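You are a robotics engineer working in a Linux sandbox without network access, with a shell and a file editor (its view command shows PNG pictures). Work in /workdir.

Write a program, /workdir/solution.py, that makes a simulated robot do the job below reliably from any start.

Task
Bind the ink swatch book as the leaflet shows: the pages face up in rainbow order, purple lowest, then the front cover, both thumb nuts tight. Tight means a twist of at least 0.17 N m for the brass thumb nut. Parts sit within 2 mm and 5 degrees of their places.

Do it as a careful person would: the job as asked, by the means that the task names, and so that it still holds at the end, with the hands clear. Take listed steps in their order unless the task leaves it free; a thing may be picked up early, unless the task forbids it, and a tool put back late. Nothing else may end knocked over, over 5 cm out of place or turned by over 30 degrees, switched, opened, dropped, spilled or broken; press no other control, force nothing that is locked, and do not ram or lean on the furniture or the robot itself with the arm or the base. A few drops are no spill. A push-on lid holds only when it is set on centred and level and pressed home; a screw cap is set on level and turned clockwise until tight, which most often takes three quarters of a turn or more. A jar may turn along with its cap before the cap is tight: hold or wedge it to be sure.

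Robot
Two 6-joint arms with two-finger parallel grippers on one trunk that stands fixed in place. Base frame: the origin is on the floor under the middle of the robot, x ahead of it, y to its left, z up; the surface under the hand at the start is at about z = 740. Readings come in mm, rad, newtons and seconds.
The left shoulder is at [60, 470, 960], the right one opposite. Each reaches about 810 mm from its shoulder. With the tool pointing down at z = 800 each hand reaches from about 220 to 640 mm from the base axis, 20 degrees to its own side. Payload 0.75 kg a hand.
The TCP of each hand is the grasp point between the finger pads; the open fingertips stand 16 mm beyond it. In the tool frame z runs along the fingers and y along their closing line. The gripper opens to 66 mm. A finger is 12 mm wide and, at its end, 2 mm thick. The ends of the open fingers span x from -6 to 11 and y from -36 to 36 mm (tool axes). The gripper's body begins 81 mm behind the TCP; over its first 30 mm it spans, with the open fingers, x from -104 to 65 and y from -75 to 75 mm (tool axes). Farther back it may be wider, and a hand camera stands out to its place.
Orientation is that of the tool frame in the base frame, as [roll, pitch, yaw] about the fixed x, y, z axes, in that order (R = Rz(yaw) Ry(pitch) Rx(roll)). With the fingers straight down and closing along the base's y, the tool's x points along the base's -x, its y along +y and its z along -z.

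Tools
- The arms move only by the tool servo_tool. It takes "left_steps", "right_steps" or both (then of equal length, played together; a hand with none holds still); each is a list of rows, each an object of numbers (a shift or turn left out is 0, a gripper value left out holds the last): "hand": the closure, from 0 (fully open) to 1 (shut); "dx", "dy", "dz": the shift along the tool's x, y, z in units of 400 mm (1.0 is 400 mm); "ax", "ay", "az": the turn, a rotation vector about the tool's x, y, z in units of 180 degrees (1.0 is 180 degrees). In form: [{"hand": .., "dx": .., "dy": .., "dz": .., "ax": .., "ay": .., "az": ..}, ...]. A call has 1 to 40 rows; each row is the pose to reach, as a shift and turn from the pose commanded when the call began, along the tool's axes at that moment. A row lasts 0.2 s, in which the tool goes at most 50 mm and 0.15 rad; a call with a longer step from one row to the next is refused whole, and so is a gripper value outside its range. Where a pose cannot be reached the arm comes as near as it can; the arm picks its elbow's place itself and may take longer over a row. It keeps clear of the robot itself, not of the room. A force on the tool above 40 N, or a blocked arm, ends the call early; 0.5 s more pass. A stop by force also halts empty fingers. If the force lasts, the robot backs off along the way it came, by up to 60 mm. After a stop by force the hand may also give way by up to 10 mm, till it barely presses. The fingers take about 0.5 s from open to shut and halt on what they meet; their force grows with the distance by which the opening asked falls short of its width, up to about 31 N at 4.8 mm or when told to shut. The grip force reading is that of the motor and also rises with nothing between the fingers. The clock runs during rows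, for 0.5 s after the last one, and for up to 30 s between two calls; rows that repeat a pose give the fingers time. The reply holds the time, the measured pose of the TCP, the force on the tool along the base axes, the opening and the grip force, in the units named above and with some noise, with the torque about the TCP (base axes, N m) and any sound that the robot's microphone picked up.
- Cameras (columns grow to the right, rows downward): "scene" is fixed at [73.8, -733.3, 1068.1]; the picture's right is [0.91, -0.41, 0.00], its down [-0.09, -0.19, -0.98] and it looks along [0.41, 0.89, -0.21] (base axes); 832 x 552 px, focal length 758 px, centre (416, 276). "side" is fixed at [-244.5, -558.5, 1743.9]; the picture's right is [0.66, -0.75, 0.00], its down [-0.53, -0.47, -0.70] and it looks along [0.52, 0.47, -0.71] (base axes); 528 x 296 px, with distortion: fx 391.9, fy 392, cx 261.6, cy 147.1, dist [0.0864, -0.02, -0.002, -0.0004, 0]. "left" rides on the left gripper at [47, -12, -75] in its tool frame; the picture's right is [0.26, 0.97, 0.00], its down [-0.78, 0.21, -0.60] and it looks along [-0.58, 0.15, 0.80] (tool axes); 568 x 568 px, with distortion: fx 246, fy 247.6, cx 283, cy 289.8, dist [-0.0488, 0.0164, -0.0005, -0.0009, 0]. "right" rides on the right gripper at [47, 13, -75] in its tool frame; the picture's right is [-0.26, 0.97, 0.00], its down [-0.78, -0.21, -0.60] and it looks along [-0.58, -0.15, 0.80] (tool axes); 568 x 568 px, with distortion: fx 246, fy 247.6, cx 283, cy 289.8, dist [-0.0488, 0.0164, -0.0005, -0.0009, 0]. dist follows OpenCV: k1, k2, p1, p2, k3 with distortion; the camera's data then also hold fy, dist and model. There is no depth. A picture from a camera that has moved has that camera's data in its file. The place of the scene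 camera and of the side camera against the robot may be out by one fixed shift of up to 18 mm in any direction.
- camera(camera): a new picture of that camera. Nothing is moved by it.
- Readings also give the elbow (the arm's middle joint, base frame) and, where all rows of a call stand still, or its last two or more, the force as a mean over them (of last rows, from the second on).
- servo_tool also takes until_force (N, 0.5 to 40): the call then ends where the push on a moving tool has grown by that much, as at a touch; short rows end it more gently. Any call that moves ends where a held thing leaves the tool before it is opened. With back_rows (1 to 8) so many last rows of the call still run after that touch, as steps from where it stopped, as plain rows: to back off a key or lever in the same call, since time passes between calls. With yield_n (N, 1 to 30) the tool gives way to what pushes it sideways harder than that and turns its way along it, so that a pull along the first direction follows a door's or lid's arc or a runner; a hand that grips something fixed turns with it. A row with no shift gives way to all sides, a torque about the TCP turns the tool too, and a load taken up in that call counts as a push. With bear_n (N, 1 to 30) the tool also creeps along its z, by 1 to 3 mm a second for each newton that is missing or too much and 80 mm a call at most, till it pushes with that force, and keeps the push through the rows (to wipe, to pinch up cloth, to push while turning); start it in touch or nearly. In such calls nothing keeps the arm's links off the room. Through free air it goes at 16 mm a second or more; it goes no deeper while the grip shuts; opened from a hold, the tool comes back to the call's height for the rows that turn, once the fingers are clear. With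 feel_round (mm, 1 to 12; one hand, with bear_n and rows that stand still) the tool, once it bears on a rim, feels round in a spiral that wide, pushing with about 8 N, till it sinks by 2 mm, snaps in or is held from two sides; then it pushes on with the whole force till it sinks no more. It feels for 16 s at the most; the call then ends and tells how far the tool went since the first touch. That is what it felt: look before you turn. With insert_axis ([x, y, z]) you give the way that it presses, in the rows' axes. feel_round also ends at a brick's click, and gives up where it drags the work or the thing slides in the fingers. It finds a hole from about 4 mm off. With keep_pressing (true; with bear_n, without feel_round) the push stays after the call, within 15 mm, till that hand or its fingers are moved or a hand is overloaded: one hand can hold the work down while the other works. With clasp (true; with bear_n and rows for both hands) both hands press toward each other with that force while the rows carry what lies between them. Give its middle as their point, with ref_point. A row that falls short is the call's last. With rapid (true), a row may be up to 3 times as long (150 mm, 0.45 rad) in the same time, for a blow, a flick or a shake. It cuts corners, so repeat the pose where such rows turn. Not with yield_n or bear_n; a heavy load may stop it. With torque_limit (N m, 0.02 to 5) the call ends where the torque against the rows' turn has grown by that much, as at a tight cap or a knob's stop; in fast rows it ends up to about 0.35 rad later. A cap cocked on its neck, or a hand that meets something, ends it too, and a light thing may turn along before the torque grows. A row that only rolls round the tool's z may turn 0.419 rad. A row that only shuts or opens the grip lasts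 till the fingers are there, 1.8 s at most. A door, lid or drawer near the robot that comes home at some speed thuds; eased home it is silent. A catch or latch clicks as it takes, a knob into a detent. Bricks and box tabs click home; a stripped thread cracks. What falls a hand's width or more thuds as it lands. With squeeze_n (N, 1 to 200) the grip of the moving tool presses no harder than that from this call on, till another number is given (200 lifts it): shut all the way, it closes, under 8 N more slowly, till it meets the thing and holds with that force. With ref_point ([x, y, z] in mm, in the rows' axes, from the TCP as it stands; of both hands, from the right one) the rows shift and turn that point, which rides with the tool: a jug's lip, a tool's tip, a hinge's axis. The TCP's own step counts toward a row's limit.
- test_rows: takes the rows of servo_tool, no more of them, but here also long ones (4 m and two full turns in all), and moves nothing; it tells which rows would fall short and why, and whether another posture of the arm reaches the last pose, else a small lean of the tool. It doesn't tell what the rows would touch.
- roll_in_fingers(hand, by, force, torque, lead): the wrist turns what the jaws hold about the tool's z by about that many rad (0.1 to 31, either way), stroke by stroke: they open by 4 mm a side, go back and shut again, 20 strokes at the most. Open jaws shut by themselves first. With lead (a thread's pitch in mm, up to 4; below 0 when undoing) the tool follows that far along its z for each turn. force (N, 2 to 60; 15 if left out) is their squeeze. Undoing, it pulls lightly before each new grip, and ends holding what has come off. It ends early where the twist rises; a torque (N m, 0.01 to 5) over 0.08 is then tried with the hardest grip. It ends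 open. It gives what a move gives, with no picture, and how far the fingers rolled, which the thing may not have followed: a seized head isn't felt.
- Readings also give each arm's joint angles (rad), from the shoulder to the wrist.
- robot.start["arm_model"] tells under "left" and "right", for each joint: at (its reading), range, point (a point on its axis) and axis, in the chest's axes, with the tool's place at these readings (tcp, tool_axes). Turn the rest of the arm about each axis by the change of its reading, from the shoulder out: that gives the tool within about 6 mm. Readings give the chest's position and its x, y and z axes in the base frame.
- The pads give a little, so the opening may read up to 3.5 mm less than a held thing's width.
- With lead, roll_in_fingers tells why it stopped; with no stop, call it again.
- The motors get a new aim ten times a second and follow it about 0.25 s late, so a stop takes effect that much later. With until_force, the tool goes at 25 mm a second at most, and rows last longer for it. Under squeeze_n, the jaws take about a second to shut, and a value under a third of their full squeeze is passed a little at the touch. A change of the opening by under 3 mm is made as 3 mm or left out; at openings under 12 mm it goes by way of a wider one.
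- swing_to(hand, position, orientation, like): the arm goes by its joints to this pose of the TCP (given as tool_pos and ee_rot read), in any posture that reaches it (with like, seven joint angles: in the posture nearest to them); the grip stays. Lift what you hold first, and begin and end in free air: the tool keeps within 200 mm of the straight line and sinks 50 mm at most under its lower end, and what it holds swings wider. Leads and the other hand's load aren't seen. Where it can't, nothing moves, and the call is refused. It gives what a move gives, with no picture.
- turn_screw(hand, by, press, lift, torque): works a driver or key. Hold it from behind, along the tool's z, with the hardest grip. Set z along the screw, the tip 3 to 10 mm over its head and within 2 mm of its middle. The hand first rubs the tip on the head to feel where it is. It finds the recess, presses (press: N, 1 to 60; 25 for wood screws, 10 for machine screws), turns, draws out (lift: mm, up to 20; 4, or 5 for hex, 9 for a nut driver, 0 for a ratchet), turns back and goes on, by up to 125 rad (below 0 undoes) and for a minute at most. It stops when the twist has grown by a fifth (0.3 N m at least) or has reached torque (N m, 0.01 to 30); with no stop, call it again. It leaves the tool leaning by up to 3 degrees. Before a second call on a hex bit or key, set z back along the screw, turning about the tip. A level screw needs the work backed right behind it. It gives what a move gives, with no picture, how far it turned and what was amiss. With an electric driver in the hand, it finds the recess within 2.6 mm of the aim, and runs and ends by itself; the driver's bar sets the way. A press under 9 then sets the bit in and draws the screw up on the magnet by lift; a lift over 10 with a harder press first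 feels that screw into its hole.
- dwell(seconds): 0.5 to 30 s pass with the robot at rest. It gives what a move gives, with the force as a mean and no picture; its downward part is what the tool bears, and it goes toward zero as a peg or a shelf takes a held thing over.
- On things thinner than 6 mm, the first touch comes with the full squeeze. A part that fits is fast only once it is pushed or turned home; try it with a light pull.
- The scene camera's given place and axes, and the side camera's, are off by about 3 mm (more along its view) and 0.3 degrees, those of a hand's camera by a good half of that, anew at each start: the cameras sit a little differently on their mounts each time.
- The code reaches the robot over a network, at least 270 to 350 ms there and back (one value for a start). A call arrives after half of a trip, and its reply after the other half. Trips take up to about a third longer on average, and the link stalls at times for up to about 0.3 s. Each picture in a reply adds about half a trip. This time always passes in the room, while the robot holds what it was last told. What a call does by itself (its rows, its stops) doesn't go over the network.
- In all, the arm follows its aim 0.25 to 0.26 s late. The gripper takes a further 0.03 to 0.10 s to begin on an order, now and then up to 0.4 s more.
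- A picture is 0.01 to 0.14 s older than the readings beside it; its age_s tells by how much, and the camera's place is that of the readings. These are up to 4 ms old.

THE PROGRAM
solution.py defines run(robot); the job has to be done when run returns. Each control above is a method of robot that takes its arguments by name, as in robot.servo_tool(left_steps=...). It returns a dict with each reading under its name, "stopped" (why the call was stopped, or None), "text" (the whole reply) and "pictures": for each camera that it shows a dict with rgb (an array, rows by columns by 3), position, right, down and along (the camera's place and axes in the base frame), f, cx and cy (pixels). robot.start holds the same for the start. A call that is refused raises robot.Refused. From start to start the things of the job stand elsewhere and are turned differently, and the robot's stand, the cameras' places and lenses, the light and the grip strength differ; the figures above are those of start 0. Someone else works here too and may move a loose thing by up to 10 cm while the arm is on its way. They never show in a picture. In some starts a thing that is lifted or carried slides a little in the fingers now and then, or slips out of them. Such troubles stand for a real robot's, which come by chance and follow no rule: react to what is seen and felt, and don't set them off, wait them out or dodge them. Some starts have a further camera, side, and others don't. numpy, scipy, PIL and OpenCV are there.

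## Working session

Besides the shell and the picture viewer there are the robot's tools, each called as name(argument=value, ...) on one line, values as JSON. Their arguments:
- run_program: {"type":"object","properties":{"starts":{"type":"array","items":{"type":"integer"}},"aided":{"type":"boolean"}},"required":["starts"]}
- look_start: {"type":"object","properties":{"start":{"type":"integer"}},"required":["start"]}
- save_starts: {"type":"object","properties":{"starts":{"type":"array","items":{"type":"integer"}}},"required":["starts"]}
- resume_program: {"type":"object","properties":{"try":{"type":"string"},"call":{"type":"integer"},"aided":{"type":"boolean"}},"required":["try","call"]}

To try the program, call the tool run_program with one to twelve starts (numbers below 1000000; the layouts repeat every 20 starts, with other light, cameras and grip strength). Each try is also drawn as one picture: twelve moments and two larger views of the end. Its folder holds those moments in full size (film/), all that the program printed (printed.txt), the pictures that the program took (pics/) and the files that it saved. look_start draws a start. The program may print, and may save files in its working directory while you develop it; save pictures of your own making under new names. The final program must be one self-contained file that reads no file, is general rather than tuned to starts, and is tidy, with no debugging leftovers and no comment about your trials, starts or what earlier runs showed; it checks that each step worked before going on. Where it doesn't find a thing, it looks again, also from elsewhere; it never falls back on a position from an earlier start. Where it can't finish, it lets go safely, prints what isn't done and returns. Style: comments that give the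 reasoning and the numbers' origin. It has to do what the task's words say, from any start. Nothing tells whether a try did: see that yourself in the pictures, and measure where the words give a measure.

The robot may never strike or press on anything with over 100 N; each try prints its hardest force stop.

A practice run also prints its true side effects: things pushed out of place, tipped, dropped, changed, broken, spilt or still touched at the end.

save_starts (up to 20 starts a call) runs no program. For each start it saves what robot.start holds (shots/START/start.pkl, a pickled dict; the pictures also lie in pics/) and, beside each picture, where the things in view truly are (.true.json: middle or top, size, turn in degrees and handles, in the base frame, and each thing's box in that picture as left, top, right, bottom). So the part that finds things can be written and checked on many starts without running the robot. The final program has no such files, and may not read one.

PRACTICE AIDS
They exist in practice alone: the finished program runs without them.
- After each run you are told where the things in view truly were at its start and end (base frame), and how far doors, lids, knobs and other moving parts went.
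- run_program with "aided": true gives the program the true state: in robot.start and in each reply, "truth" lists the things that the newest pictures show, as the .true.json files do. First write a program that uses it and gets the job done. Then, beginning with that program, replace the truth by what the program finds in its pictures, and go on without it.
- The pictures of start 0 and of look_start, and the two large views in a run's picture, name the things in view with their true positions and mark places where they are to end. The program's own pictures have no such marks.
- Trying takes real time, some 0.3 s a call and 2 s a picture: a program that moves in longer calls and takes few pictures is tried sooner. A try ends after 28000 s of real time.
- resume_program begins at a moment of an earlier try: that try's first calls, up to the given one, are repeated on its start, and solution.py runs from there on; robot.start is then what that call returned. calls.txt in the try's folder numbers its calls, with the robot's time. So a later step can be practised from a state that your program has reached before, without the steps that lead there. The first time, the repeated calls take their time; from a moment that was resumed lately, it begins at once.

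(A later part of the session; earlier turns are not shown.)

```bash
cd /workdir && cat dev/a_vision.py
```

```text
"""Bind the ink swatch book: thread six pages and the cover on the posts, then screw on both nuts.

The hand cameras do all the measuring. Edge models of the parts are fitted to their pictures, and
the same fits calibrate the arms, whose readings are some degrees and millimetres off.
Units are mm, rad, N and N m; a pose is a 4 x 4 matrix.
"""
from itertools import product, takewhile

import cv2
import numpy as np
from scipy.spatial.transform import Rotation

# ------------------------------------------------------------------------------------- the parts
# Sizes are measured from close pictures of the parts. Each frame lies in the middle of the part's
# top face, z up; for pages and book, x points to the bound edge and y runs along it.
ORDER = ('purple', 'blue', 'green', 'yellow', 'orange', 'red', 'cover')  # bottom to top
TAB = dict(zip(ORDER, (-52.5, -31.5, -10.5, 10.5, 31.5, 52.5, None)))    # y of the 18 x 8 index tab
TINT = dict(zip(ORDER, ((.48, .31, .61), (.25, .38, .65), (.42, .53, .27), (.94, .78, .24),
                        (.89, .50, .19), (.73, .25, .23), (.61, .48, .34))))  # RGB over label white
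HALF_X, HALF_Y, THICK = 24., 63., 3.
HOLES = np.array([(14., 40., 0.), (14., -40., 0.)])
HOLE_R, POST_R, POST_H = 3.6, 2.9, 34.
SHANK_H, TAPER_H = 21., 31.7  # on a post: where its brass end begins, and where that starts to taper
LABEL = (-20.2, 4., -50., 50.)
NUT_R, NUT_H, KNURL_H, BOSS_R, BORE_R = 12.45, 14., 10., 7., 3.2  # a twelve-sided knurl on a round boss
NUT_WAIST = np.array([0., 0., -KNURL_H / 2])
PAGE_TOP, BOOK_TOP = 13., 15.  # over the board: a page on its rest, the back cover in its cradle
BOARD_Z = 750.                 # a 10 mm board on the 740 mm table; a first guess only
UP = np.array([0., 0., 1.])
DEG = np.pi / 180


# -------------------------------------------------------------------------------------- geometry
def pose(p=(0, 0, 0), R=np.eye(3)):
    T = np.eye(4)
    T[:3, :3], T[:3, 3] = R, p
    return T


def rot(v):
    return cv2.Rodrigues(np.array(v, float))[0]


def rotvec(T):
    return Rotation.from_matrix(T[:3, :3]).as_rotvec()


def axes(x, y, z):
    """The rotation nearest to three rounded axes."""
    return Rotation.from_matrix(np.array([x, y, z]).T).as_matrix()


def inv(T):
    return pose(-T[:3, :3].T @ T[:3, 3], T[:3, :3].T)


def apply(T, P):
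    return np.asarray(P, float) @ T[:3, :3].T + T[:3, 3]


def apply_all(T, P):
    """The points P under each of many poses."""
    return P @ np.swapaxes(T[..., :3, :3], -1, -2) + T[..., None, :3, 3]


def twist(v):
    return pose(v[:3], rot(v[3:]))


def turn_about(point, v):
    R = rot(v)
    return pose(point - R @ point, R)


def gap(A, B):
    """The shift and turn, in base axes, from pose B to pose A."""
    return np.r_[(A - B)[:3, 3], rotvec(A[:3, :3] @ B[:3, :3].T)]


def norm(v):
    return np.linalg.norm(v, axis=-1)


def dot(a, b):
    return (a * b).sum(-1)


def unit(v):
    return np.asarray(v, float) / (norm(v)[..., None] + 1e-12)


def raised(T, dz):
    return pose(UP * dz) @ T


def flat(p, yaw=0.):
    return pose(p, rot(UP * yaw))


def yaw_of(T):
    return np.arctan2(T[1, 0], T[0, 0])


def tilt_of(T):
    return np.arccos(np.clip(T[2, 2], -1, 1))


# -------------------------------------------------------------------------------------- pictures
class Picture:
    def __init__(self, shot):
        # A slight blur takes out the grain without moving edges.
        self.img = cv2.GaussianBlur(np.asarray(shot['rgb'], np.float32), (0, 0), 0.6)
        self.f = np.array([shot['f'], shot.get('fy', shot['f'])])
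        self.c = np.array([shot['cx'], shot['cy']])
        self.dist = np.array(shot.get('dist', np.zeros(5)), float)
        self.given = pose(shot['position'], axes(shot['right'], shot['down'], shot['along']))
        self.free = np.ones(self.img.shape[:2], np.float32)  # 0 where the fingers block the view

    def project(self, P):
        """Pixels of points in the camera's frame; far outside for those it cannot see."""
        ahead = P[..., 2] > 5
        z = np.where(ahead, P[..., 2], 1.)
        x, y = P[..., 0] / z, P[..., 1] / z
        r2 = x * x + y * y
        k1, k2, p1, p2, k3 = self.dist
        g = 1 + r2 * (k1 + r2 * (k2 + r2 * k3))
        uv = np.stack([x * g + 2 * p1 * x * y + p2 * (r2 + 2 * x * x),
                       y * g + 2 * p2 * x * y + p1 * (r2 + 2 * y * y)], -1)
        return np.where((ahead & (r2 < 4))[..., None], uv * self.f + self.c, -1000.)

    def rays(self, uv):
        K = np.array([[self.f[0], 0, self.c[0]], [0, self.f[1], self.c[1]], [0, 0, 1]])
        xy = cv2.undistortPoints(np.array(uv, float).reshape(-1, 1, 2), K, self.dist)[:, 0]
        return np.c_[xy, np.ones(len(xy))]

    def on_plane(self, camera, uv, z):
        """Where the rays through these pixels meet a level plane."""
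        d = self.rays(uv) @ camera[:3, :3].T
        return camera[:3, 3] + d * ((z - camera[2, 3]) / np.minimum(d[:, 2:], -1e-3))

    def sample(self, uv, img=None):
        grid = np.asarray(uv, np.float32).reshape(len(uv), -1, 2)
        out = cv2.remap(self.img if img is None else img, grid, None, cv2.INTER_LINEAR)
        return out[:, 0] if uv.ndim == 2 else out

    def shows(self, uv):
        return self.sample(uv, self.free) > 0.99

    def colours(self, T, P):
        uv = self.project(apply(T, P))
        return self.sample(uv)[self.shows(uv)]

    def mask_nut(self, T):
        """Leaves out what a nut at about this pose hides."""
        outline = np.vstack([ring(-UP * h, NUT_R + 1.5, ANY)[:, :3] for h in (-1, NUT_H)])
        uv = self.project(apply(T, outline))
        if uv.min() > -999:
            cv2.fillConvexPoly(self.free, cv2.convexHull(np.int32(uv)), 0)

    def mask_fingers(self, mount, opening):
        """Casts every other ray through the two tapered fingers, grown by a millimetre."""
        h, w = self.free.shape
        d = self.rays(np.mgrid[:w:2, :h:2].T) @ mount[:3, :3].T
        hit = np.zeros(len(d), bool)
        for back in np.arange(0., 78., 2.):
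            reach = (TIP[2] + 1 - back - mount[2, 3]) / np.maximum(d[:, 2:], 1e-3)
            x, y = (mount[:2, 3] + d[:, :2] * reach).T
            side = np.abs(y) - opening / 2
            hit |= ((np.abs(x - TIP[0]) < TIP_HALF + 0.7 + 0.22 * back)
                    & (side > -0.7) & (side < 3.6 + 0.45 * back))
        hit = (hit | (d[:, 2] < 0.42)).reshape(-1, (w + 1) // 2).astype(np.uint8)
        self.free = 1. - np.float32(cv2.dilate(cv2.resize(hit, (w, h)), np.ones((3, 3))))


# ----------------------------------------------------------------------------------- edge models
# A model has one row per edge point: place, tangent, direction into the part, kind of contrast.
# RIM is a top edge that only shows where the side face under it is turned away from the camera.
ANY, RIM, WHITE, DARK, BLACK, BRASS = range(6)
TIP, TIP_HALF = np.array([3.35, 0., 16.]), 4.75  # middle and half width of the fingers' ends


def line(a, b, kind, inward=None, step=2.5):
    a, b = np.array(a, float), np.array(b, float)
    length, along = norm(b - a), unit(b - a)
    at = np.linspace(1.5, length - 1.5, max(2, int(length / step)))  # corners are blurred
    rest = np.r_[along, np.cross(UP, along) if inward is None else inward, kind]
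    return np.c_[a + at[:, None] * along, np.tile(rest, (len(at), 1))]


def ring(middle, radius, kind, n=16):
    a = np.arange(n) * 2 * np.pi / n
    out = np.c_[np.cos(a), np.sin(a), np.zeros(n)]
    return np.c_[middle + radius * out, np.cross(UP, out), -out, np.full(n, kind)]


def box(x0, x1, y0, y1, kind, step=2.5):
    c = [(x0, y0, 0), (x1, y0, 0), (x1, y1, 0), (x0, y1, 0)]
    return np.vstack([line(c[i - 1], c[i], kind, step=step) for i in range(4)])


def facing(E, eye):
    """Which of these edges have their outside toward the eye."""
    return dot(eye - E[:, :3], E[:, 6:9]) < 0


def finger_edges():
    """The open fingers' outline: ends 66 mm apart, flanks that widen by 0.2 mm per mm."""
    return np.vstack([edge for s in (-1, 1) for edge in (
        line((-1.4, 33 * s, 16), (8.1, 33 * s, 16), BLACK, (0, 0, -1), 1.2),
        line((-1.4, 33 * s, 16), (-9., 33 * s, -20), BLACK, (1, 0, 0)),
        line((8.1, 35.9 * s, 16), (13.4, 44.5 * s, -8), BLACK, (-1, 0, 0)))])


def page_edges(name='cover'):
    rim = box(-HALF_X, HALF_X, -HALF_Y, HALF_Y, RIM)
    if TAB[name] is not None:
        rim = rim[(rim[:, 0] > 0.1 - HALF_X) | (np.abs(rim[:, 1] - TAB[name]) > 11)]
    return np.vstack([rim, box(*LABEL, WHITE)] + [ring(hole, HOLE_R, DARK) for hole in HOLES])


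def post_edges(eye, foot, hole):
    """The flanks and far rim of a post, above the height foot. Its tapered tip adds no outline."""
    side = np.cross(UP, unit((eye - hole) * (1, 1, 0)))
    rim = ring(hole + UP * TAPER_H, POST_R, BRASS, 24)
    parts = ((foot, SHANK_H, ANY), (max(foot, SHANK_H), TAPER_H + 1.5, BRASS))
    return np.vstack([rim[~facing(rim, eye)]] + [
        line(hole + s * POST_R * side + UP * a, hole + s * POST_R * side + UP * b, kind, -s * side, 1.2)
        for s in (-1, 1) for a, b, kind in parts if b > a + 3])


def book_edges(eye):
    """The posts, and the four pale cradle corners that lie flush round the bare back cover.

    The cover's own rim is left out: it hardly shows against the shaded board.
    """
    corner = np.array([(12.4, 63.5), (24.5, 63.5), (24.5, 51.3), (30.3, 51.3), (30.3, 69.2), (12.4, 69.2)])
    edges = [post_edges(eye, 0., hole) for hole in HOLES]
    for sx, sy in product((1, -1), repeat=2):
        c = np.c_[corner * (sx, sy), np.zeros(6)][::sx * sy]
        edges += [line(c[i - 1], c[i], WHITE, step=2.) for i in range(6)]
    return np.vstack(edges)


def nut_edges(eye):
    """The edges of knurl, boss and bore, and the knurl's outline, as far as the nut does not hide them."""
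    c = ring(UP * 0, NUT_R, ANY, 12)[:, :3]
    flanks = c[np.argsort(c @ np.cross(UP, eye))[[0, -1]]]
    E = np.vstack([line(c[i - 1] - UP * h, c[i] - UP * h, ANY, step=2.) for i in range(12) for h in (0, KNURL_H)]
                  + [line(corner, corner - UP * KNURL_H, ANY, step=2.) for corner in flanks]
                  + [ring(-UP * h, r, ANY, 12) for h, r in ((0, BORE_R), (NUT_H, BORE_R), (NUT_H, BOSS_R))])
    sight = unit(eye - E[:, :3])
    across = np.cross(sight, E[:, 3:6])
    E[:, 6:9] = unit(across)
    P = E[:, None, :3] + sight[:, None] * np.arange(1, 25)[:, None]
    radius = np.where(P[..., 2] > -KNURL_H, NUT_R - 0.3, BOSS_R)
    hidden = ((np.abs(P[..., 2] + NUT_H / 2) < NUT_H / 2) & (norm(P[..., :2]) < radius)).any(1)
    return E[~hidden & (norm(across) > 0.65)]  # an edge seen end-on is a mere blur


def blueness(rgb):
    """Under 0.4 for brass, lit or shaded; about 0.6 for the wood and the covers."""
    return rgb[..., 2] / (rgb[..., :2].mean(-1) + 1)


def contrast(outside, inside, kind):
    """The step across an edge, scaled to about grey levels."""
    step = inside - outside
    return np.select([kind == WHITE, kind == DARK, kind == BLACK, kind == BRASS],
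                     [1.7 * (inside.min(-1) - outside.min(-1)), -step.sum(-1) / 1.7,
                      outside.max(-1) - inside.max(-1), step[..., 1] - step[..., 2]],
                     norm(step))


def find_edges(pic, T, E, reach):
    """Looks up to reach pixels across each model edge for the contrast that belongs there."""
    uv = pic.project(apply(T, E[:, :3]))
    along = unit(pic.project(apply(T, E[:, :3] + 0.2 * E[:, 3:6])) - uv)
    across = along[:, ::-1] * (-1, 1)
    inward = pic.project(apply(T, E[:, :3] + 0.2 * E[:, 6:9])) - uv
    across *= np.where(dot(inward, across) < 0, -1, 1)[:, None]
    at = np.arange(-reach - 1.5, reach + 1.6, 0.5)
    grid = uv[:, None] + at[:, None] * across[:, None]
    profile = sum(pic.sample(grid + k * along[:, None]) for k in (-1, 0, 1)) / 3
    G = contrast(profile[:, :-2], profile[:, 2:], E[:, 9:])
    light = profile.max(2)  # the fingers stay under 105 of 255 in any light
    G *= (E[:, 9:] != BLACK) | (np.c_[light[:, 5:], light[:, -3:]] < 105)
    peaks = G[:, 1:-1] * (G[:, 1:-1] >= G[:, :-2]) * (G[:, 1:-1] > G[:, 2:])
    k = np.argmax(peaks * np.exp(-0.5 * (at[2:-2] / reach) ** 2), 1)
    rows = np.arange(len(E))
    a, b, c = (G[rows, k + i] for i in range(3))
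    offset = at[k + 2] + 0.25 * np.clip((a - c) / np.minimum(a - 2 * b + c, -1e-6), -1, 1)
    eye = inv(T)[:3, 3]
    seen = pic.shows(grid[:, [0, len(at) // 2, -1]]).all(1)
    seen &= (E[:, 9] != RIM) | (dot(eye - E[:, :3], E[:, 6:9]) > -0.08 * eye[2])
    weight = np.minimum(b / 20, 1) * (seen & (peaks[rows, k] > 5))  # 5 grey levels is just grain
    return uv + offset[:, None] * across, across, weight, seen


class Fit:
    """The pose T (model to camera) that lays a model's edges on the picture's.

    The search narrows in each round, and far hits count less and less. sigma says how far the
    pose may stray from the guess, along and about the model's axes.
    """
    FREE = (1e3, 1e3, 1e3, .15, .15, 1.)

    def __init__(self, pic, guess, E, reaches=(7, 5, 3, 2, 2), sigma=FREE):
        T, prior = guess, np.diag(np.array(sigma) ** -2.)

        def miss(T):
            return dot(hit - pic.project(apply(T, E[:, :3])), across)

        for reach in reaches:
            hit, across, weight, seen = find_edges(pic, T, E, reach)
            for _ in range(3):
                r = miss(T)
                J = np.stack([(r - miss(T @ twist(e))) / e.sum()
                              for e in np.diag([.01] * 3 + [1e-4] * 3)], 1)
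                w = 4 * weight / (1 + (4 * r / reach) ** 2) ** 2  # a clear edge is good to 0.5 px
                w *= np.abs(J).max(1) < 1e5
                back = inv(T) @ guess
                H = J.T @ (J * w[:, None]) + prior
                T = T @ twist(np.linalg.solve(H, J.T @ (w * r) + prior @ np.r_[back[:3, 3], rotvec(back)]))
        self.T, self.cov = T, np.linalg.inv(H)
        self.matched = (weight > 0) & (np.abs(miss(T)) < 0.8)
        self.seen = seen.sum()
        self.share = self.matched.sum() / max(self.seen, 1)


def sweep(pic, T, E, shifts, width):
    """How well a model fits at each of many shifts, by the contrast width mm to either side."""
    uv = [pic.project(apply(T, shifts[:, None] + E[:, :3] + s * width * E[:, 6:9])) for s in (-1, 1)]
    score = np.clip(contrast(pic.sample(uv[0]), pic.sample(uv[1]), E[:, 9]) / 25, -1, 1)
    return (score * pic.shows(uv[0]) * pic.shows(uv[1])).mean(1)


def lattice(*ranges):
    return np.array(list(product(*ranges)), float)


# ----------------------------------------------------------------------------- finding the parts
MARGIN = np.r_[lattice((-14, -4, 6), (-56.5, 56.5), [0]), lattice([14], range(-28, 29, 14), [0])]


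def blobs(mask, smallest):
    contours, tree = cv2.findContours(np.uint8(mask), cv2.RETR_CCOMP, cv2.CHAIN_APPROX_SIMPLE)
    return [cv2.convexHull(c)[:, 0].astype(np.float32) for i, c in enumerate(contours)
            if tree[0, i, 3] < 0 and cv2.contourArea(c) > smallest]


def corners(hull):
    """Drops a hull's least corners until four are left; None unless they keep most of its area."""
    P = hull
    while len(P) > 4:
        a, b = np.roll(P, 1, 0) - P, np.roll(P, -1, 0) - P
        P = np.delete(P, np.argmin(np.abs(a[:, 0] * b[:, 1] - a[:, 1] * b[:, 0])), 0)
    return P if len(P) == 4 and cv2.contourArea(P) > 0.85 * cv2.contourArea(hull) else None


def label_guesses(pic, camera, level):
    """Page poses from white 24 x 100 patches in a plain margin, best first, for any brightness."""
    white, guesses = pic.img.min(2), []
    for threshold in range(60, 250, 15):
        for quad in map(corners, blobs(white > threshold, 100)):
            if quad is None:
                continue
            P = pic.on_plane(camera, quad, level)
            sides = np.roll(P, -1, 0) - P
            short, long = sorted([(sides[0] - sides[2]) / 2, (sides[1] - sides[3]) / 2], key=norm)
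            aspect = norm(long) / max(norm(short), 1)
            if not (70 < norm(long) < 150 and 2.8 < aspect < 6.2):
                continue
            middle = camera[:3, 3] + (P.mean(0) - camera[:3, 3]) * 100 / norm(long)
            for s in (1, -1):  # the wide margin tells which way round the page lies
                T = inv(camera) @ flat(middle, np.arctan2(-s * long[0], s * long[1])) @ pose((8.1, 0, 0))
                margin = pic.sample(pic.project(apply(T, MARGIN)))
                spread = np.median(np.abs(margin[6:] - np.median(margin[:6], 0)).max(1))
                if spread < 35 and np.median(margin.min(1)) < threshold:
                    guesses.append((spread + 10 * abs(aspect - 4.13), T))
    return [T for _, T in sorted(guesses, key=lambda g: g[0])]


def label_white(pic, T):
    c = pic.colours(T, lattice((-17, -8, 1), range(-46, 47, 4), [0]))
    return np.median(c[c.min(1) >= np.percentile(c.min(1), 70)], 0)  # skips the printed leaves


def page_name(pic, fit):
    """Names a well fitted page by its margin's hue; the nearest two hues are 0.18 apart."""
    margin = pic.colours(fit.T, MARGIN)
    if fit.share < 0.7 or fit.seen < 100 or len(margin) < 3:
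        return None
    error = norm(unit(np.median(margin, 0) / label_white(pic, fit.T)) - unit(list(TINT.values())))
    return ORDER[np.argmin(error)] if error.min() < 0.13 else None


def find_pages(pic, camera, board):
    found, tried = {}, []
    for T in label_guesses(pic, camera, board + PAGE_TOP):
        sight = unit(apply(T, (-8, 0, 0)))
        if (any(norm(sight - unit(apply(f.T, (-8, 0, 0)))) < 0.03 for f in found.values())
                or sum(norm(sight - s) < 0.02 and T[:3, 0] @ x > 0 for s, x in tried) > 1):
            continue
        tried.append((sight, T[:3, 0]))
        fit = Fit(pic, T, page_edges())
        name = page_name(pic, fit)
        if name is None or abs((camera @ fit.T)[2, 3] - board - 20) > 50:
            continue
        # The leaflet's drawings fit the model too, but they lie on white paper.
        around = pic.colours(fit.T, box(-36, 36, -75, 75, ANY, 6)[:, :3]) / label_white(pic, fit.T)
        if np.mean(around.min(1) > 0.85) < 0.2 and (name not in found or fit.share > found[name].share):
            found[name] = fit
    return found


def track_page(pic, guess, name):
    """Fits a page that should be within about 8 mm of a guess; None if it is not."""
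    E = page_edges(name)
    for wide in (False, True):
        if wide:
            shifts = lattice(range(-6, 7, 2), range(-12, 13, 2), range(-6, 7, 3))
            guess = guess @ pose(shifts[np.argmax(sweep(pic, guess, E[::2], shifts, 1.3))])
        fit = Fit(pic, guess, E, (12, 8, 5, 3, 2, 2))
        if page_name(pic, fit) == name:
            return fit
    return None


def track_book(pic, guess):
    E = book_edges(inv(guess)[:3, 3])
    shifts = lattice(np.arange(-6, 7, 1.5), np.arange(-6, 7, 1.5), range(-6, 7, 3))
    guess = guess @ pose(shifts[np.argmax(sweep(pic, guess, E, shifts, 1.3))])
    fit = Fit(pic, guess, E, (4, 3, 2, 2), (1e3, 1e3, 5., .01, .01, 1.))
    return fit if fit.share > 0.65 and fit.seen > 130 else None


def track_posts(pic, page, height):
    """The book under a fitted page: the posts stand within the 0.6 mm play of its holes.

    The posts' lowest 4 mm stand against the dark holes and are left out.
    """
    guess = page.T @ pose(-UP * height)
    E = np.vstack([post_edges(inv(guess)[:3, 3], height + 4, hole) for hole in HOLES])
    fit = Fit(pic, guess, E, (3, 2, 2), (.6, .6, .05, .001, .001, .005))
    fit.cov += page.cov
    return fit


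def find_book(pic, camera, board, middle):
    """Sweeps an upright post over the board, then fits the book to pairs of them 80 mm apart."""
    spots = lattice(range(-150, 151, 2), range(-150, 151, 2), [0])
    origin = inv(camera) @ pose((*middle, board + BOOK_TOP))
    eye = inv(origin)[:3, 3]
    side = 6 * np.cross(UP, unit((eye - spots) * (1, 1, 0)))[:, None]
    axis = spots[:, None] + np.outer(np.linspace(2, POST_H - 2, 7), UP)
    blue = np.where(pic.free > 0, blueness(pic.img), 0)
    left, post, right = (pic.sample(pic.project(apply(origin, axis + s * side)), blue) for s in (-1, 0, 1))
    score = (np.clip(np.minimum(left, right) - post, 0, 0.3) * (post > 0)).mean(1)
    posts = []
    while len(posts) < 6 and score.max() > 0.08:
        posts.append(spots[score.argmax()])
        score[norm(spots - posts[-1]) < 12] = 0
    fits = []
    for a, b in product(posts, repeat=2):
        if abs(norm(a - b) - 80) < 12:
            guess = flat((a + b) / 2, np.arctan2(b[0] - a[0], a[1] - b[1])) @ pose((-HOLES[0, 0], 0, 0))
            fits.append(track_book(pic, origin @ guess))
    return max(filter(None, fits), key=lambda f: f.share, default=None)


def track_nut(pic, guess, span=6., depth=4., tilt=.02):
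    """Fits a nut within span mm sideways, depth mm along its axis and about tilt rad of a guess."""
    side = np.arange(-span, span + .1, 0.75)
    shifts = lattice(side, side, np.linspace(-depth, depth, 5))
    guess = guess @ pose(shifts[np.argmax(sweep(pic, guess, nut_edges(inv(guess)[:3, 3]), shifts, 0.8))])
    fit = max((Fit(pic, T, nut_edges(inv(T)[:3, 3]), (3, 2.5, 2, 2), (5., 5., depth, tilt, tilt, .2))
               for T in (guess, guess @ flat(UP * 0, 15 * DEG))), key=lambda f: f.share)
    fit.T = fit.T @ flat(UP * 0, -yaw_of(inv(guess) @ fit.T))  # only the fit cares where the corners are
    body = pic.colours(fit.T, ring(NUT_WAIST, 8., ANY)[:, :3])
    brass = len(body) > 4 and np.median(blueness(body)) < 0.5
    return fit if brass and fit.share > 0.7 and fit.seen > 30 else None


# A nut that has fallen may lie any way: upright, upside down, askew or on its rim.
LIES = [rot(UP * turn * DEG) @ rot((0, tilt * DEG, 0))
        for tilt, step in ((0, 360), (180, 360), (30, 60), (90, 30), (60, 45), (120, 45), (150, 60))
        for turn in range(0, 360, step)]


def fallen(nut):
    """A slighter tilt is hard to tell from none, and the fingers take such a nut as it is."""
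    return tilt_of(nut) > 22 * DEG


def nut_at(pic, camera, waist, span=3.):
    """Fits a nut near a place in whichever way it lies; the rarer ways have to fit more clearly."""
    best = None
    for k, R in enumerate(LIES):
        tilt, least = (.02, 0.7) if k < 2 else (.1, 0.85)
        fit = track_nut(pic, inv(camera) @ pose(waist, R) @ pose(-NUT_WAIST), span, 4., tilt)
        fit = fit and track_nut(pic, fit.T, 0.75, 1., tilt)  # once more: other edges show in the fitted lie
        if fit and fit.share > least and (not best or fit.share > best.share + 0.03 and fallen(camera @ fit.T)):
            best = fit
        if k and best and best.share > 0.88:
            break
    return best


def find_nuts(pic, camera, book):
    """Brass reflects hardly any blue: fits a nut to each such patch on or just before the board.

    From any side a nut is about 26 mm across. If it looks much larger than it would on the board,
    it lies on top of something.
    """
    blue, found, tried = blueness(pic.img), [], []
    for threshold in np.arange(0.2, 0.55, 0.08):
        for hull in blobs(blue < threshold, 80):
            rays = unit(pic.rays(hull)) @ camera[:3, :3].T
            across = norm(rays[:, None] - rays)
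            sight = unit(rays[list(np.unravel_index(across.argmax(), across.shape))].sum(0))
            by_size = 26 / across.max()
            by_level = (camera[2, 3] - (book[2] - BOOK_TOP + NUT_H - KNURL_H / 2)) / max(-sight[2], 0.1)
            waist = camera[:3, 3] + sight * (by_level if by_size > by_level - 15 else by_size)
            x, y, z = waist - book  # the leaflet, with its drawings of nuts, stands behind the board
            if (by_size < 1.3 * by_level and -250 < x < 140 and abs(y) < 300 and z < 45
                    and all(norm(waist - w) > 4 for w in tried)
                    and all(norm(np.cross(sight, (camera @ f.T - camera)[:3, 3])) > 16 for f in found)):
                tried.append(waist)
                found += filter(None, [nut_at(pic, camera, waist)])
    return found


def track_held(pic, mount, held, name):
    """Fits a part in the fingers, where it may have slid, or tipped about their closing line."""
    fits = []
    for tip in (0, 8, -8, 16, -16, 24, -24, 34, -34):
        guess = inv(mount) @ turn_about(TIP - 4 * UP, (0, tip * DEG, 0)) @ held
        fits.append(track_nut(pic, guess, 4., 3.) if name == 'nut' else track_page(pic, guess, name))
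        if fits[-1] and fits[-1].share > 0.8:
            break
    return max(filter(None, fits), key=lambda f: f.share, default=None)
```

```bash
cd /workdir && cat dev/b_arm.py
```

```text
# -------------------------------------------------------------------------------------- the arms
JOINTS = [0, 1, 3, 4, 5, 6]         # the third of the seven angles read is a dummy
WRIST = np.array([0., 0., -199.7])  # where the three wrist axes meet in the arm model
STRETCH, REACH = 606., 596.         # shoulder to wrist: with a straight elbow, and as far as is steady
LOWEST = 10 * DEG                   # the upper arm's least slope: its joint stops at 8.7 degrees
OPENING = 66.
# The command a joint swallows when it reverses: twice its friction over its stiffness.
PLAY = np.array([.007, .034, .017, .012, .014, .014])
MOST_LAG = np.array([.02, .04, .07, .04, .05, .04])  # what friction and sag together can come to
BACK_OFF = 15.  # the run-up of an approach
TOUCH = 8.      # friction alone shows as up to 3 N of upward force after an approach


class Trouble(Exception):
    """A step has failed."""


def jacobian(lines, point):
    """How a point moves and turns with turns about lines, each given as direction and place."""
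    return np.c_[np.cross(lines[:, 0], point - lines[:, 1]), lines[:, 0]].T


def lowest_tip(T, opening):
    ends = lattice((-TIP_HALF, TIP_HALF), (-opening / 2 - 2, opening / 2 + 2), [0]) + TIP
    return apply(T, ends)[:, 2].min()


class Arm:
    """Moves one arm by its joints. All poses are true ones unless they are called read."""

    def __init__(self, robot, side):
        self.robot, self.side = robot, side
        model = robot.start['arm_model'][side]
        chest = pose(robot.start['chest position'], axes(*robot.start['chest axes']))
        self.q0, self.range = np.array(model['at'])[JOINTS], np.array(model['range'])[JOINTS]
        self.T0 = chest @ pose(model['tcp'], axes(*model['tool_axes']))
        self.points = apply(chest, np.array(model['point'])[JOINTS])
        self.axes = unit(np.array(model['axis'])[JOINTS] @ chest[:3, :3].T)
        # The model is rounded; the last joint has to be a pure roll about the tool's z.
        self.sense = np.sign(self.axes[5] @ self.T0[:3, 2])
        self.axes[5], self.points[5] = self.sense * self.T0[:3, 2], self.T0[:3, 3]
        # Found by the map: six joint offsets, shift and tilt at the shoulder, turn of the camera.
        self.error = np.zeros(15)
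        self.lag = np.zeros(6)  # command less reading, at the end of an approach
        self.take(robot.start)
        self.aim = self.q.copy()
        # The camera sits a few mm off its given place, so it is placed by its view of the fingers.
        self.first = Picture(robot.start['pictures'][side])
        given = inv(self.read) @ self.first.given
        self.fitted_mount = inv(Fit(self.first, inv(given), finger_edges(), (14, 8, 4, 2, 2),
                                    (2.5, 2.5, 3., .003, .003, .003)).T)
        self.first.mask_fingers(self.fitted_mount, self.width)

    # Kinematics
    def chain(self, q):
        """The model's tool pose and the lines of its joints."""
        T, lines = np.eye(4), []
        for axis, point, angle in zip(self.axes, self.points, q - self.q0):
            lines.append((T[:3, :3] @ axis, apply(T, point)))
            T = T @ turn_about(point, axis * angle)
        return T @ self.T0, np.array(lines)

    def solve(self, T, q):
        """The model's joint angles for a pose, by damped Newton steps from q."""
        scale = np.array([1, 1, 1, 200, 200, 200.])
        for _ in range(80):
            now, lines = self.chain(q)
            miss, J = scale * gap(T, now), scale[:, None] * jacobian(lines, now[:3, 3])
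            if norm(miss) < 1e-3:
                break
            step = np.linalg.solve(J.T @ J + np.eye(6), J.T @ miss)
            q = q + step * min(1, 0.25 / np.abs(step).max())
            q[2] = max(q[2], 0.3)  # the elbow must not pass through straight, at 0.2
        return (q + np.pi) % (2 * np.pi) - np.pi

    def base(self):
        return pose(self.error[6:9]) @ turn_about(self.points[1], self.error[9:12])

    def shoulder(self):
        return self.points[1] + self.error[6:9]

    def mount(self):
        return pose(R=rot(self.error[12:])) @ self.fitted_mount

    def tool(self):
        return self.base() @ self.chain(self.q + self.error[:6])[0]

    def camera(self):
        return self.tool() @ self.mount()

    def joints(self, T):
        """The angles that the joints read when the tool is at T."""
        q = self.solve(inv(self.base()) @ T, self.q + self.error[:6]) - self.error[:6]
        return np.clip(q, *self.range.T)

    def heading(self, point):
        x, y, _ = self.shoulder() - point
        return np.arctan2(y, x)

    def spare(self, T):
        """How much farther from the shoulder the wrist could be than it is at these tool poses."""
        out = T[..., :3, 3] + T[..., :3, :3] @ WRIST - self.shoulder()
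        bend = LOWEST - self.error[1] - np.arcsin(unit(out)[..., 2])
        return np.minimum(REACH, STRETCH * np.cos(np.maximum(bend, 0))) - norm(out)

    def effort(self, T):
        """Rates tool poses: best with the elbow bent and the camera on the shoulder's side.

        Two things rule a pose out: a nearly straight wrist, which would spin its two roll joints,
        and a roll near its end at 3.05 rad. Upper arm and forearm are equally long.
        """
        out = T[..., :3, 3] + T[..., :3, :3] @ WRIST - self.shoulder()
        ahead, spare = unit(out * (1, 1, 0)), self.spare(T)
        slope = np.arcsin(unit(out)[..., 2:]) - np.arccos(np.minimum(norm(out) / STRETCH, 1))[..., None]
        hinge = np.cross(np.cos(slope) * ahead + np.sin(slope) * UP, T[..., :3, 2])
        sound = (dot(hinge, np.cross(UP, ahead)) > 0.25) & (dot(unit(hinge), T[..., :3, 1]) > -0.9)
        turned = 1 + dot(ahead, unit(T[..., :3, 0] * (1, 1, 0)))
        return np.where(sound & (spare > 1), 0.2 * turned + np.maximum(1 - spare / 18, 0) ** 2, np.inf)

    def leaned(self, T, pivot, axis=None, spare=0.):
        """T, turned about a pivot just far enough toward the shoulder to come within reach."""
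        if axis is None:
            axis = unit(np.cross(apply(T, WRIST) - pivot, self.shoulder() - pivot))
        for _ in range(8):
            rate = unit(apply(T, WRIST) - self.shoulder()) @ np.cross(axis, apply(T, WRIST) - pivot)
            T = turn_about(pivot, axis * np.clip(min(self.spare(T) - spare, 0) / rate, -.15, .15)) @ T
        return T

    # Moving
    def take(self, reply):
        """Keeps a reply's readings; the pose is read more finely than the joint angles."""
        def reading(name):
            return np.array(reply[f'{self.side}_{name}'], float)
        self.read = pose(reading('tool_pos'), Rotation.from_euler('xyz', reading('ee_rot')).as_matrix())
        self.q = self.solve(self.read, reading('joint angles')[JOINTS])
        self.width, self.force, self.moment = map(reading, ('gripper_width', 'ft_force', 'moment'))

    def rows_to(self, a, b):
        """Joint angles from a to b in steps that a row may take: 50 mm, 0.15 rad, 0.419 of roll."""
        if np.array_equal(a[:5], b[:5]):
            rows = abs(b - a)[5] / 0.4
        else:
            way = [self.chain(q)[0] for q in np.linspace(a, b, 7)]
            steps = np.array([gap(A, B) for A, B in zip(way, way[1:])])
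            rows = 6 * max(norm(steps[:, :3]).max() / 42, norm(steps[:, 3:]).max() / 0.13)
        return list(np.linspace(a, b, int(rows) + 2)[1:])

    def play(self, path, opening=None, **options):
        """Commands a path of joint angles; returns why it was stopped, or None."""
        path = [q for a, b in zip([self.aim, *path], path) for q in self.rows_to(a, b)]
        hand = {} if opening is None else {'hand': 1 - opening / OPENING}
        while path:
            origin = inv(self.chain(self.aim)[0])
            steps = list(takewhile(lambda S: norm(rotvec(S)) < 2.7,  # less than half a turn in a call
                                   (origin @ self.chain(q)[0] for q in path[:40])))
            rows = [dict(zip(('dx', 'dy', 'dz', 'ax', 'ay', 'az'),
                             np.r_[S[:3, 3] / 400, rotvec(S) / np.pi].round(8).tolist()), **hand)
                    for S in steps]
            reply = self.robot.servo_tool(**{self.side + '_steps': rows}, **options)
            self.take(reply)
            if reply['stopped']:
                self.aim = self.q.copy()  # after a stop the command is the measured pose
                return reply['stopped']
            self.aim, path = path[len(steps) - 1], path[len(steps):]
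        return None

    def move(self, path):
        """A path through free air: any stop means a touch, or a part lost from the fingers."""
        stopped = self.play(path)
        if stopped:
            raise Trouble(f'the {self.side} arm stopped: {stopped}')

    def ascent(self, level):
        """A path straight up to a level, if that is higher. It first takes up the joints' play."""
        high = raised(self.tool(), level - self.tool()[2, 3])
        if level < self.tool()[2, 3] + 3:
            return []
        step = self.joints(self.leaned(high, high[:3, 3])) - self.q
        start = self.q + self.lag + PLAY * np.sign(step) * (np.abs(step) > 0.004)
        return [start + step * f for f in (0, .1, .3, .6, 1, 1)]

    def approach(self, T, tolerance=np.inf, points=(TIP,), onward=np.zeros(6)):
        """Comes down on T until these points of the tool miss their places by under tolerance.

        Friction holds each joint off its command, but by the same angle whenever it arrives from
        the same side. So the run is repeated with that lag added. Each joint arrives the way it
        is to go on: as given by onward, or else straight down. It then follows without delay.
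        """
        q = self.joints(T)
        tool, lines = self.chain(q)
        back = np.linalg.solve(jacobian(lines, tool[:3, 3]), np.r_[BACK_OFF * UP, 0, 0, 0])
        free = (np.abs(back) < 0.004) & (np.abs(onward) > 0.004)
        kick = 1.4 * PLAY * np.where(free, -np.sign(onward), np.sign(back + 0.002))
        for run in range(10):
            self.move(self.ascent(T[2, 3] + BACK_OFF) + [q + self.lag + back * b + kick * k for b, k in (
                (1, 1), (1, 1), (1, .5), (1, .1), (.6, 0), (.3, 0), (0, 0), (0, 0))])
            if self.force[2] > TOUCH:
                raise Trouble(f'the {self.side} hand has met something')
            miss = norm((apply(self.tool(), points) - apply(T, points)) * (1, 1, 0.4)).max()
            if miss > 25:  # far more than friction and sag: the arm cannot get there
                break
            # Landings scatter by about a millimetre, so a small miss is mostly chance.
            self.lag = np.clip(self.lag + (q - self.q) * np.clip(miss / 3, 0.3, 1), -MOST_LAG, MOST_LAG)
            if miss < tolerance * (1 + run / 5):
                return
        raise Trouble(f'the {self.side} arm stays {miss:.1f} mm off its aim')

    def lower(self, depth):
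        """Goes on straight down after an approach, and once more if friction holds it short."""
        level = self.tool()[2, 3] - depth
        for _ in range(2):
            step = self.joints(raised(self.tool(), -depth)) - self.q
            self.move([self.aim + step * f for f in (*np.linspace(0, 1, int(abs(depth) / 3) + 2)[1:], 1)])
            depth = self.tool()[2, 3] - level
            if depth < 1.5:
                break

    def glide(self, shift):
        """Goes on in a straight line, in 4 mm steps that each make up for what friction has held back."""
        T = self.tool()
        for part in np.linspace(0, shift, int(norm(shift) / 4) + 1)[1:]:
            self.move([self.aim + np.clip(self.joints(pose(part) @ T) - self.q, -0.02, 0.02)])
            if norm(self.force) > 2 * TOUCH:
                raise Trouble(f'the {self.side} hand has met something')

    def shut(self, squeeze):
        self.play([self.aim] * 2, 0., squeeze_n=squeeze)

    def open(self, opening=OPENING):
        self.play([self.aim], opening)

    def rest(self, seconds):
        self.take(self.robot.dwell(seconds=seconds))

    def picture(self):
        self.rest(0.5)  # pictures are older than readings: come to rest
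        pic = Picture(self.robot.camera(camera=self.side)['pictures'][self.side])
        pic.mask_fingers(self.mount(), self.width)
        return pic


# --------------------------------------------------------------------------------------- the map
class Map:
    """Where the parts lie, solved together with the errors of both arms.

    A part at rest is a level mark: x, y, z and yaw. Seen from several postures, the marks tell
    each arm's joint offsets, and with them the tool's place to a few tenths of a millimetre.
    """
    SPREAD = np.r_[[.05] * 6, [3.] * 3, [.005] * 3, [.003] * 3]  # of Arm.error, from the data sheet
    NOISE = np.diag(np.r_[[.3] * 3, [.003] * 3] ** 2)            # beyond a fit's own, at 120 mm

    def __init__(self, arms):
        self.arms = arms
        self.marks, self.sightings = [], []
        self.index, self.latest = {}, {}  # by name: the mark in force, and the pose last seen
        self.board, self.heights = BOARD_Z, {}  # by mark, where known: its height over the board
        self.prior = []
        for arm in arms:  # however the joints are off, the TCP is within about 8 mm of its reading
            J = jacobian(arm.chain(arm.q)[1], arm.read[:3, 3])[:3]
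            self.prior.append(np.diag(self.SPREAD ** -2) + np.pad(J.T @ J / 8 ** 2, (0, 9)))

    def mark(self, i):
        return flat(self.marks[i][:3], self.marks[i][3])

    def place(self, name):
        return self.latest[name] if tilt_of(self.latest[name]) > 4 * DEG else self.mark(self.index[name])

    def forget(self, name):
        self.index.pop(name, None)

    def add(self, arm, fits):
        """Enters the fits of one picture. A part off its mark by 3 % of its distance has been moved."""
        entries = {}
        self.sightings.append((arm, arm.q, entries))
        fresh = [name for name in fits if name not in self.index]
        for again in (False, True):
            for name in fresh:
                T = arm.camera() @ fits[name].T
                self.index[name] = len(self.marks)
                self.marks.append(np.r_[T[:3, 3], yaw_of(T)])
            entries.update({name: (self.index[name], fit) for name, fit in fits.items()})
            if fits and (fresh or not again):
                self.settle()
            self.latest.update({name: arm.camera() @ fit.T for name, fit in fits.items()})
            misses = {name: gap(self.latest[name], self.mark(self.index[name])) for name in fits}
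            fresh = [name for name, miss in misses.items()
                     if norm(miss * (1, 1, 1, 0, 0, 50)) > 0.03 * norm(fits[name].T[:3, 3])]

    def fix_height(self, name, height):
        if self.index[name] not in self.heights:
            self.heights[self.index[name]] = height
            self.settle()

    def settle(self):
        for _ in range(8):
            if self.improve() < 0.1:
                break

    def improve(self):
        """One robust Gauss-Newton step for all unknowns; returns how far it moved the marks."""
        size = 30 + 4 * len(self.marks) + 1  # the last one is the board's level
        H, g = np.eye(size) * 1e-9, np.zeros(size)
        H[-1, -1], g[-1] = 10. ** -2, (BOARD_Z - self.board) / 10 ** 2
        for i, height in self.heights.items():
            miss, J = self.marks[i][2] - self.board - height, np.zeros(size)
            J[[30 + 4 * i + 2, -1]] = 1, -1
            weight = 1 / (0.3 ** 2 + miss ** 2 / 12)
            H += weight * np.outer(J, J)
            g -= weight * J * miss
        for k, arm in enumerate(self.arms):
            own = slice(15 * k, 15 * k + 15)
            H[own, own] += self.prior[k]
            g[own] -= self.prior[k] @ arm.error
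        for arm, q, entries in self.sightings:
            tool, lines = arm.chain(q + arm.error[:6])
            lines = np.r_[lines, [(axis, arm.points[1]) for axis in np.eye(3)],
                          [(axis, tool[:3, 3]) for axis in tool[:3, :3].T]]
            camera = arm.base() @ tool @ arm.mount()
            for i, fit in entries.values():
                seen = camera @ fit.T
                miss, turn = gap(seen, self.mark(i)), np.kron(np.eye(2), seen[:3, :3])
                W = np.linalg.inv(turn @ fit.cov @ turn.T + self.NOISE * (norm(fit.T[:3, 3]) / 120) ** 4)
                W /= 1 + miss @ W @ miss / 12  # wrong fits and moved parts count for little
                J = jacobian(lines, seen[:3, 3])
                J = np.c_[J[:, :6], np.eye(6)[:, :3], J[:, 6:], -np.eye(6)[:, [0, 1, 2, 5]]]
                at = np.r_[15 * self.arms.index(arm) + np.arange(15), 30 + 4 * i + np.arange(4)]
                H[np.ix_(at, at)] += J.T @ W @ J
                g[at] -= J.T @ W @ miss
        step = np.linalg.solve(H, g)
        for arm, change in zip(self.arms, step[:30].reshape(2, 15)):
            arm.error += change
        self.marks = list(self.marks + step[30:-1].reshape(-1, 4))
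        self.board += step[-1]
        return np.abs(step[30:]).max()
```

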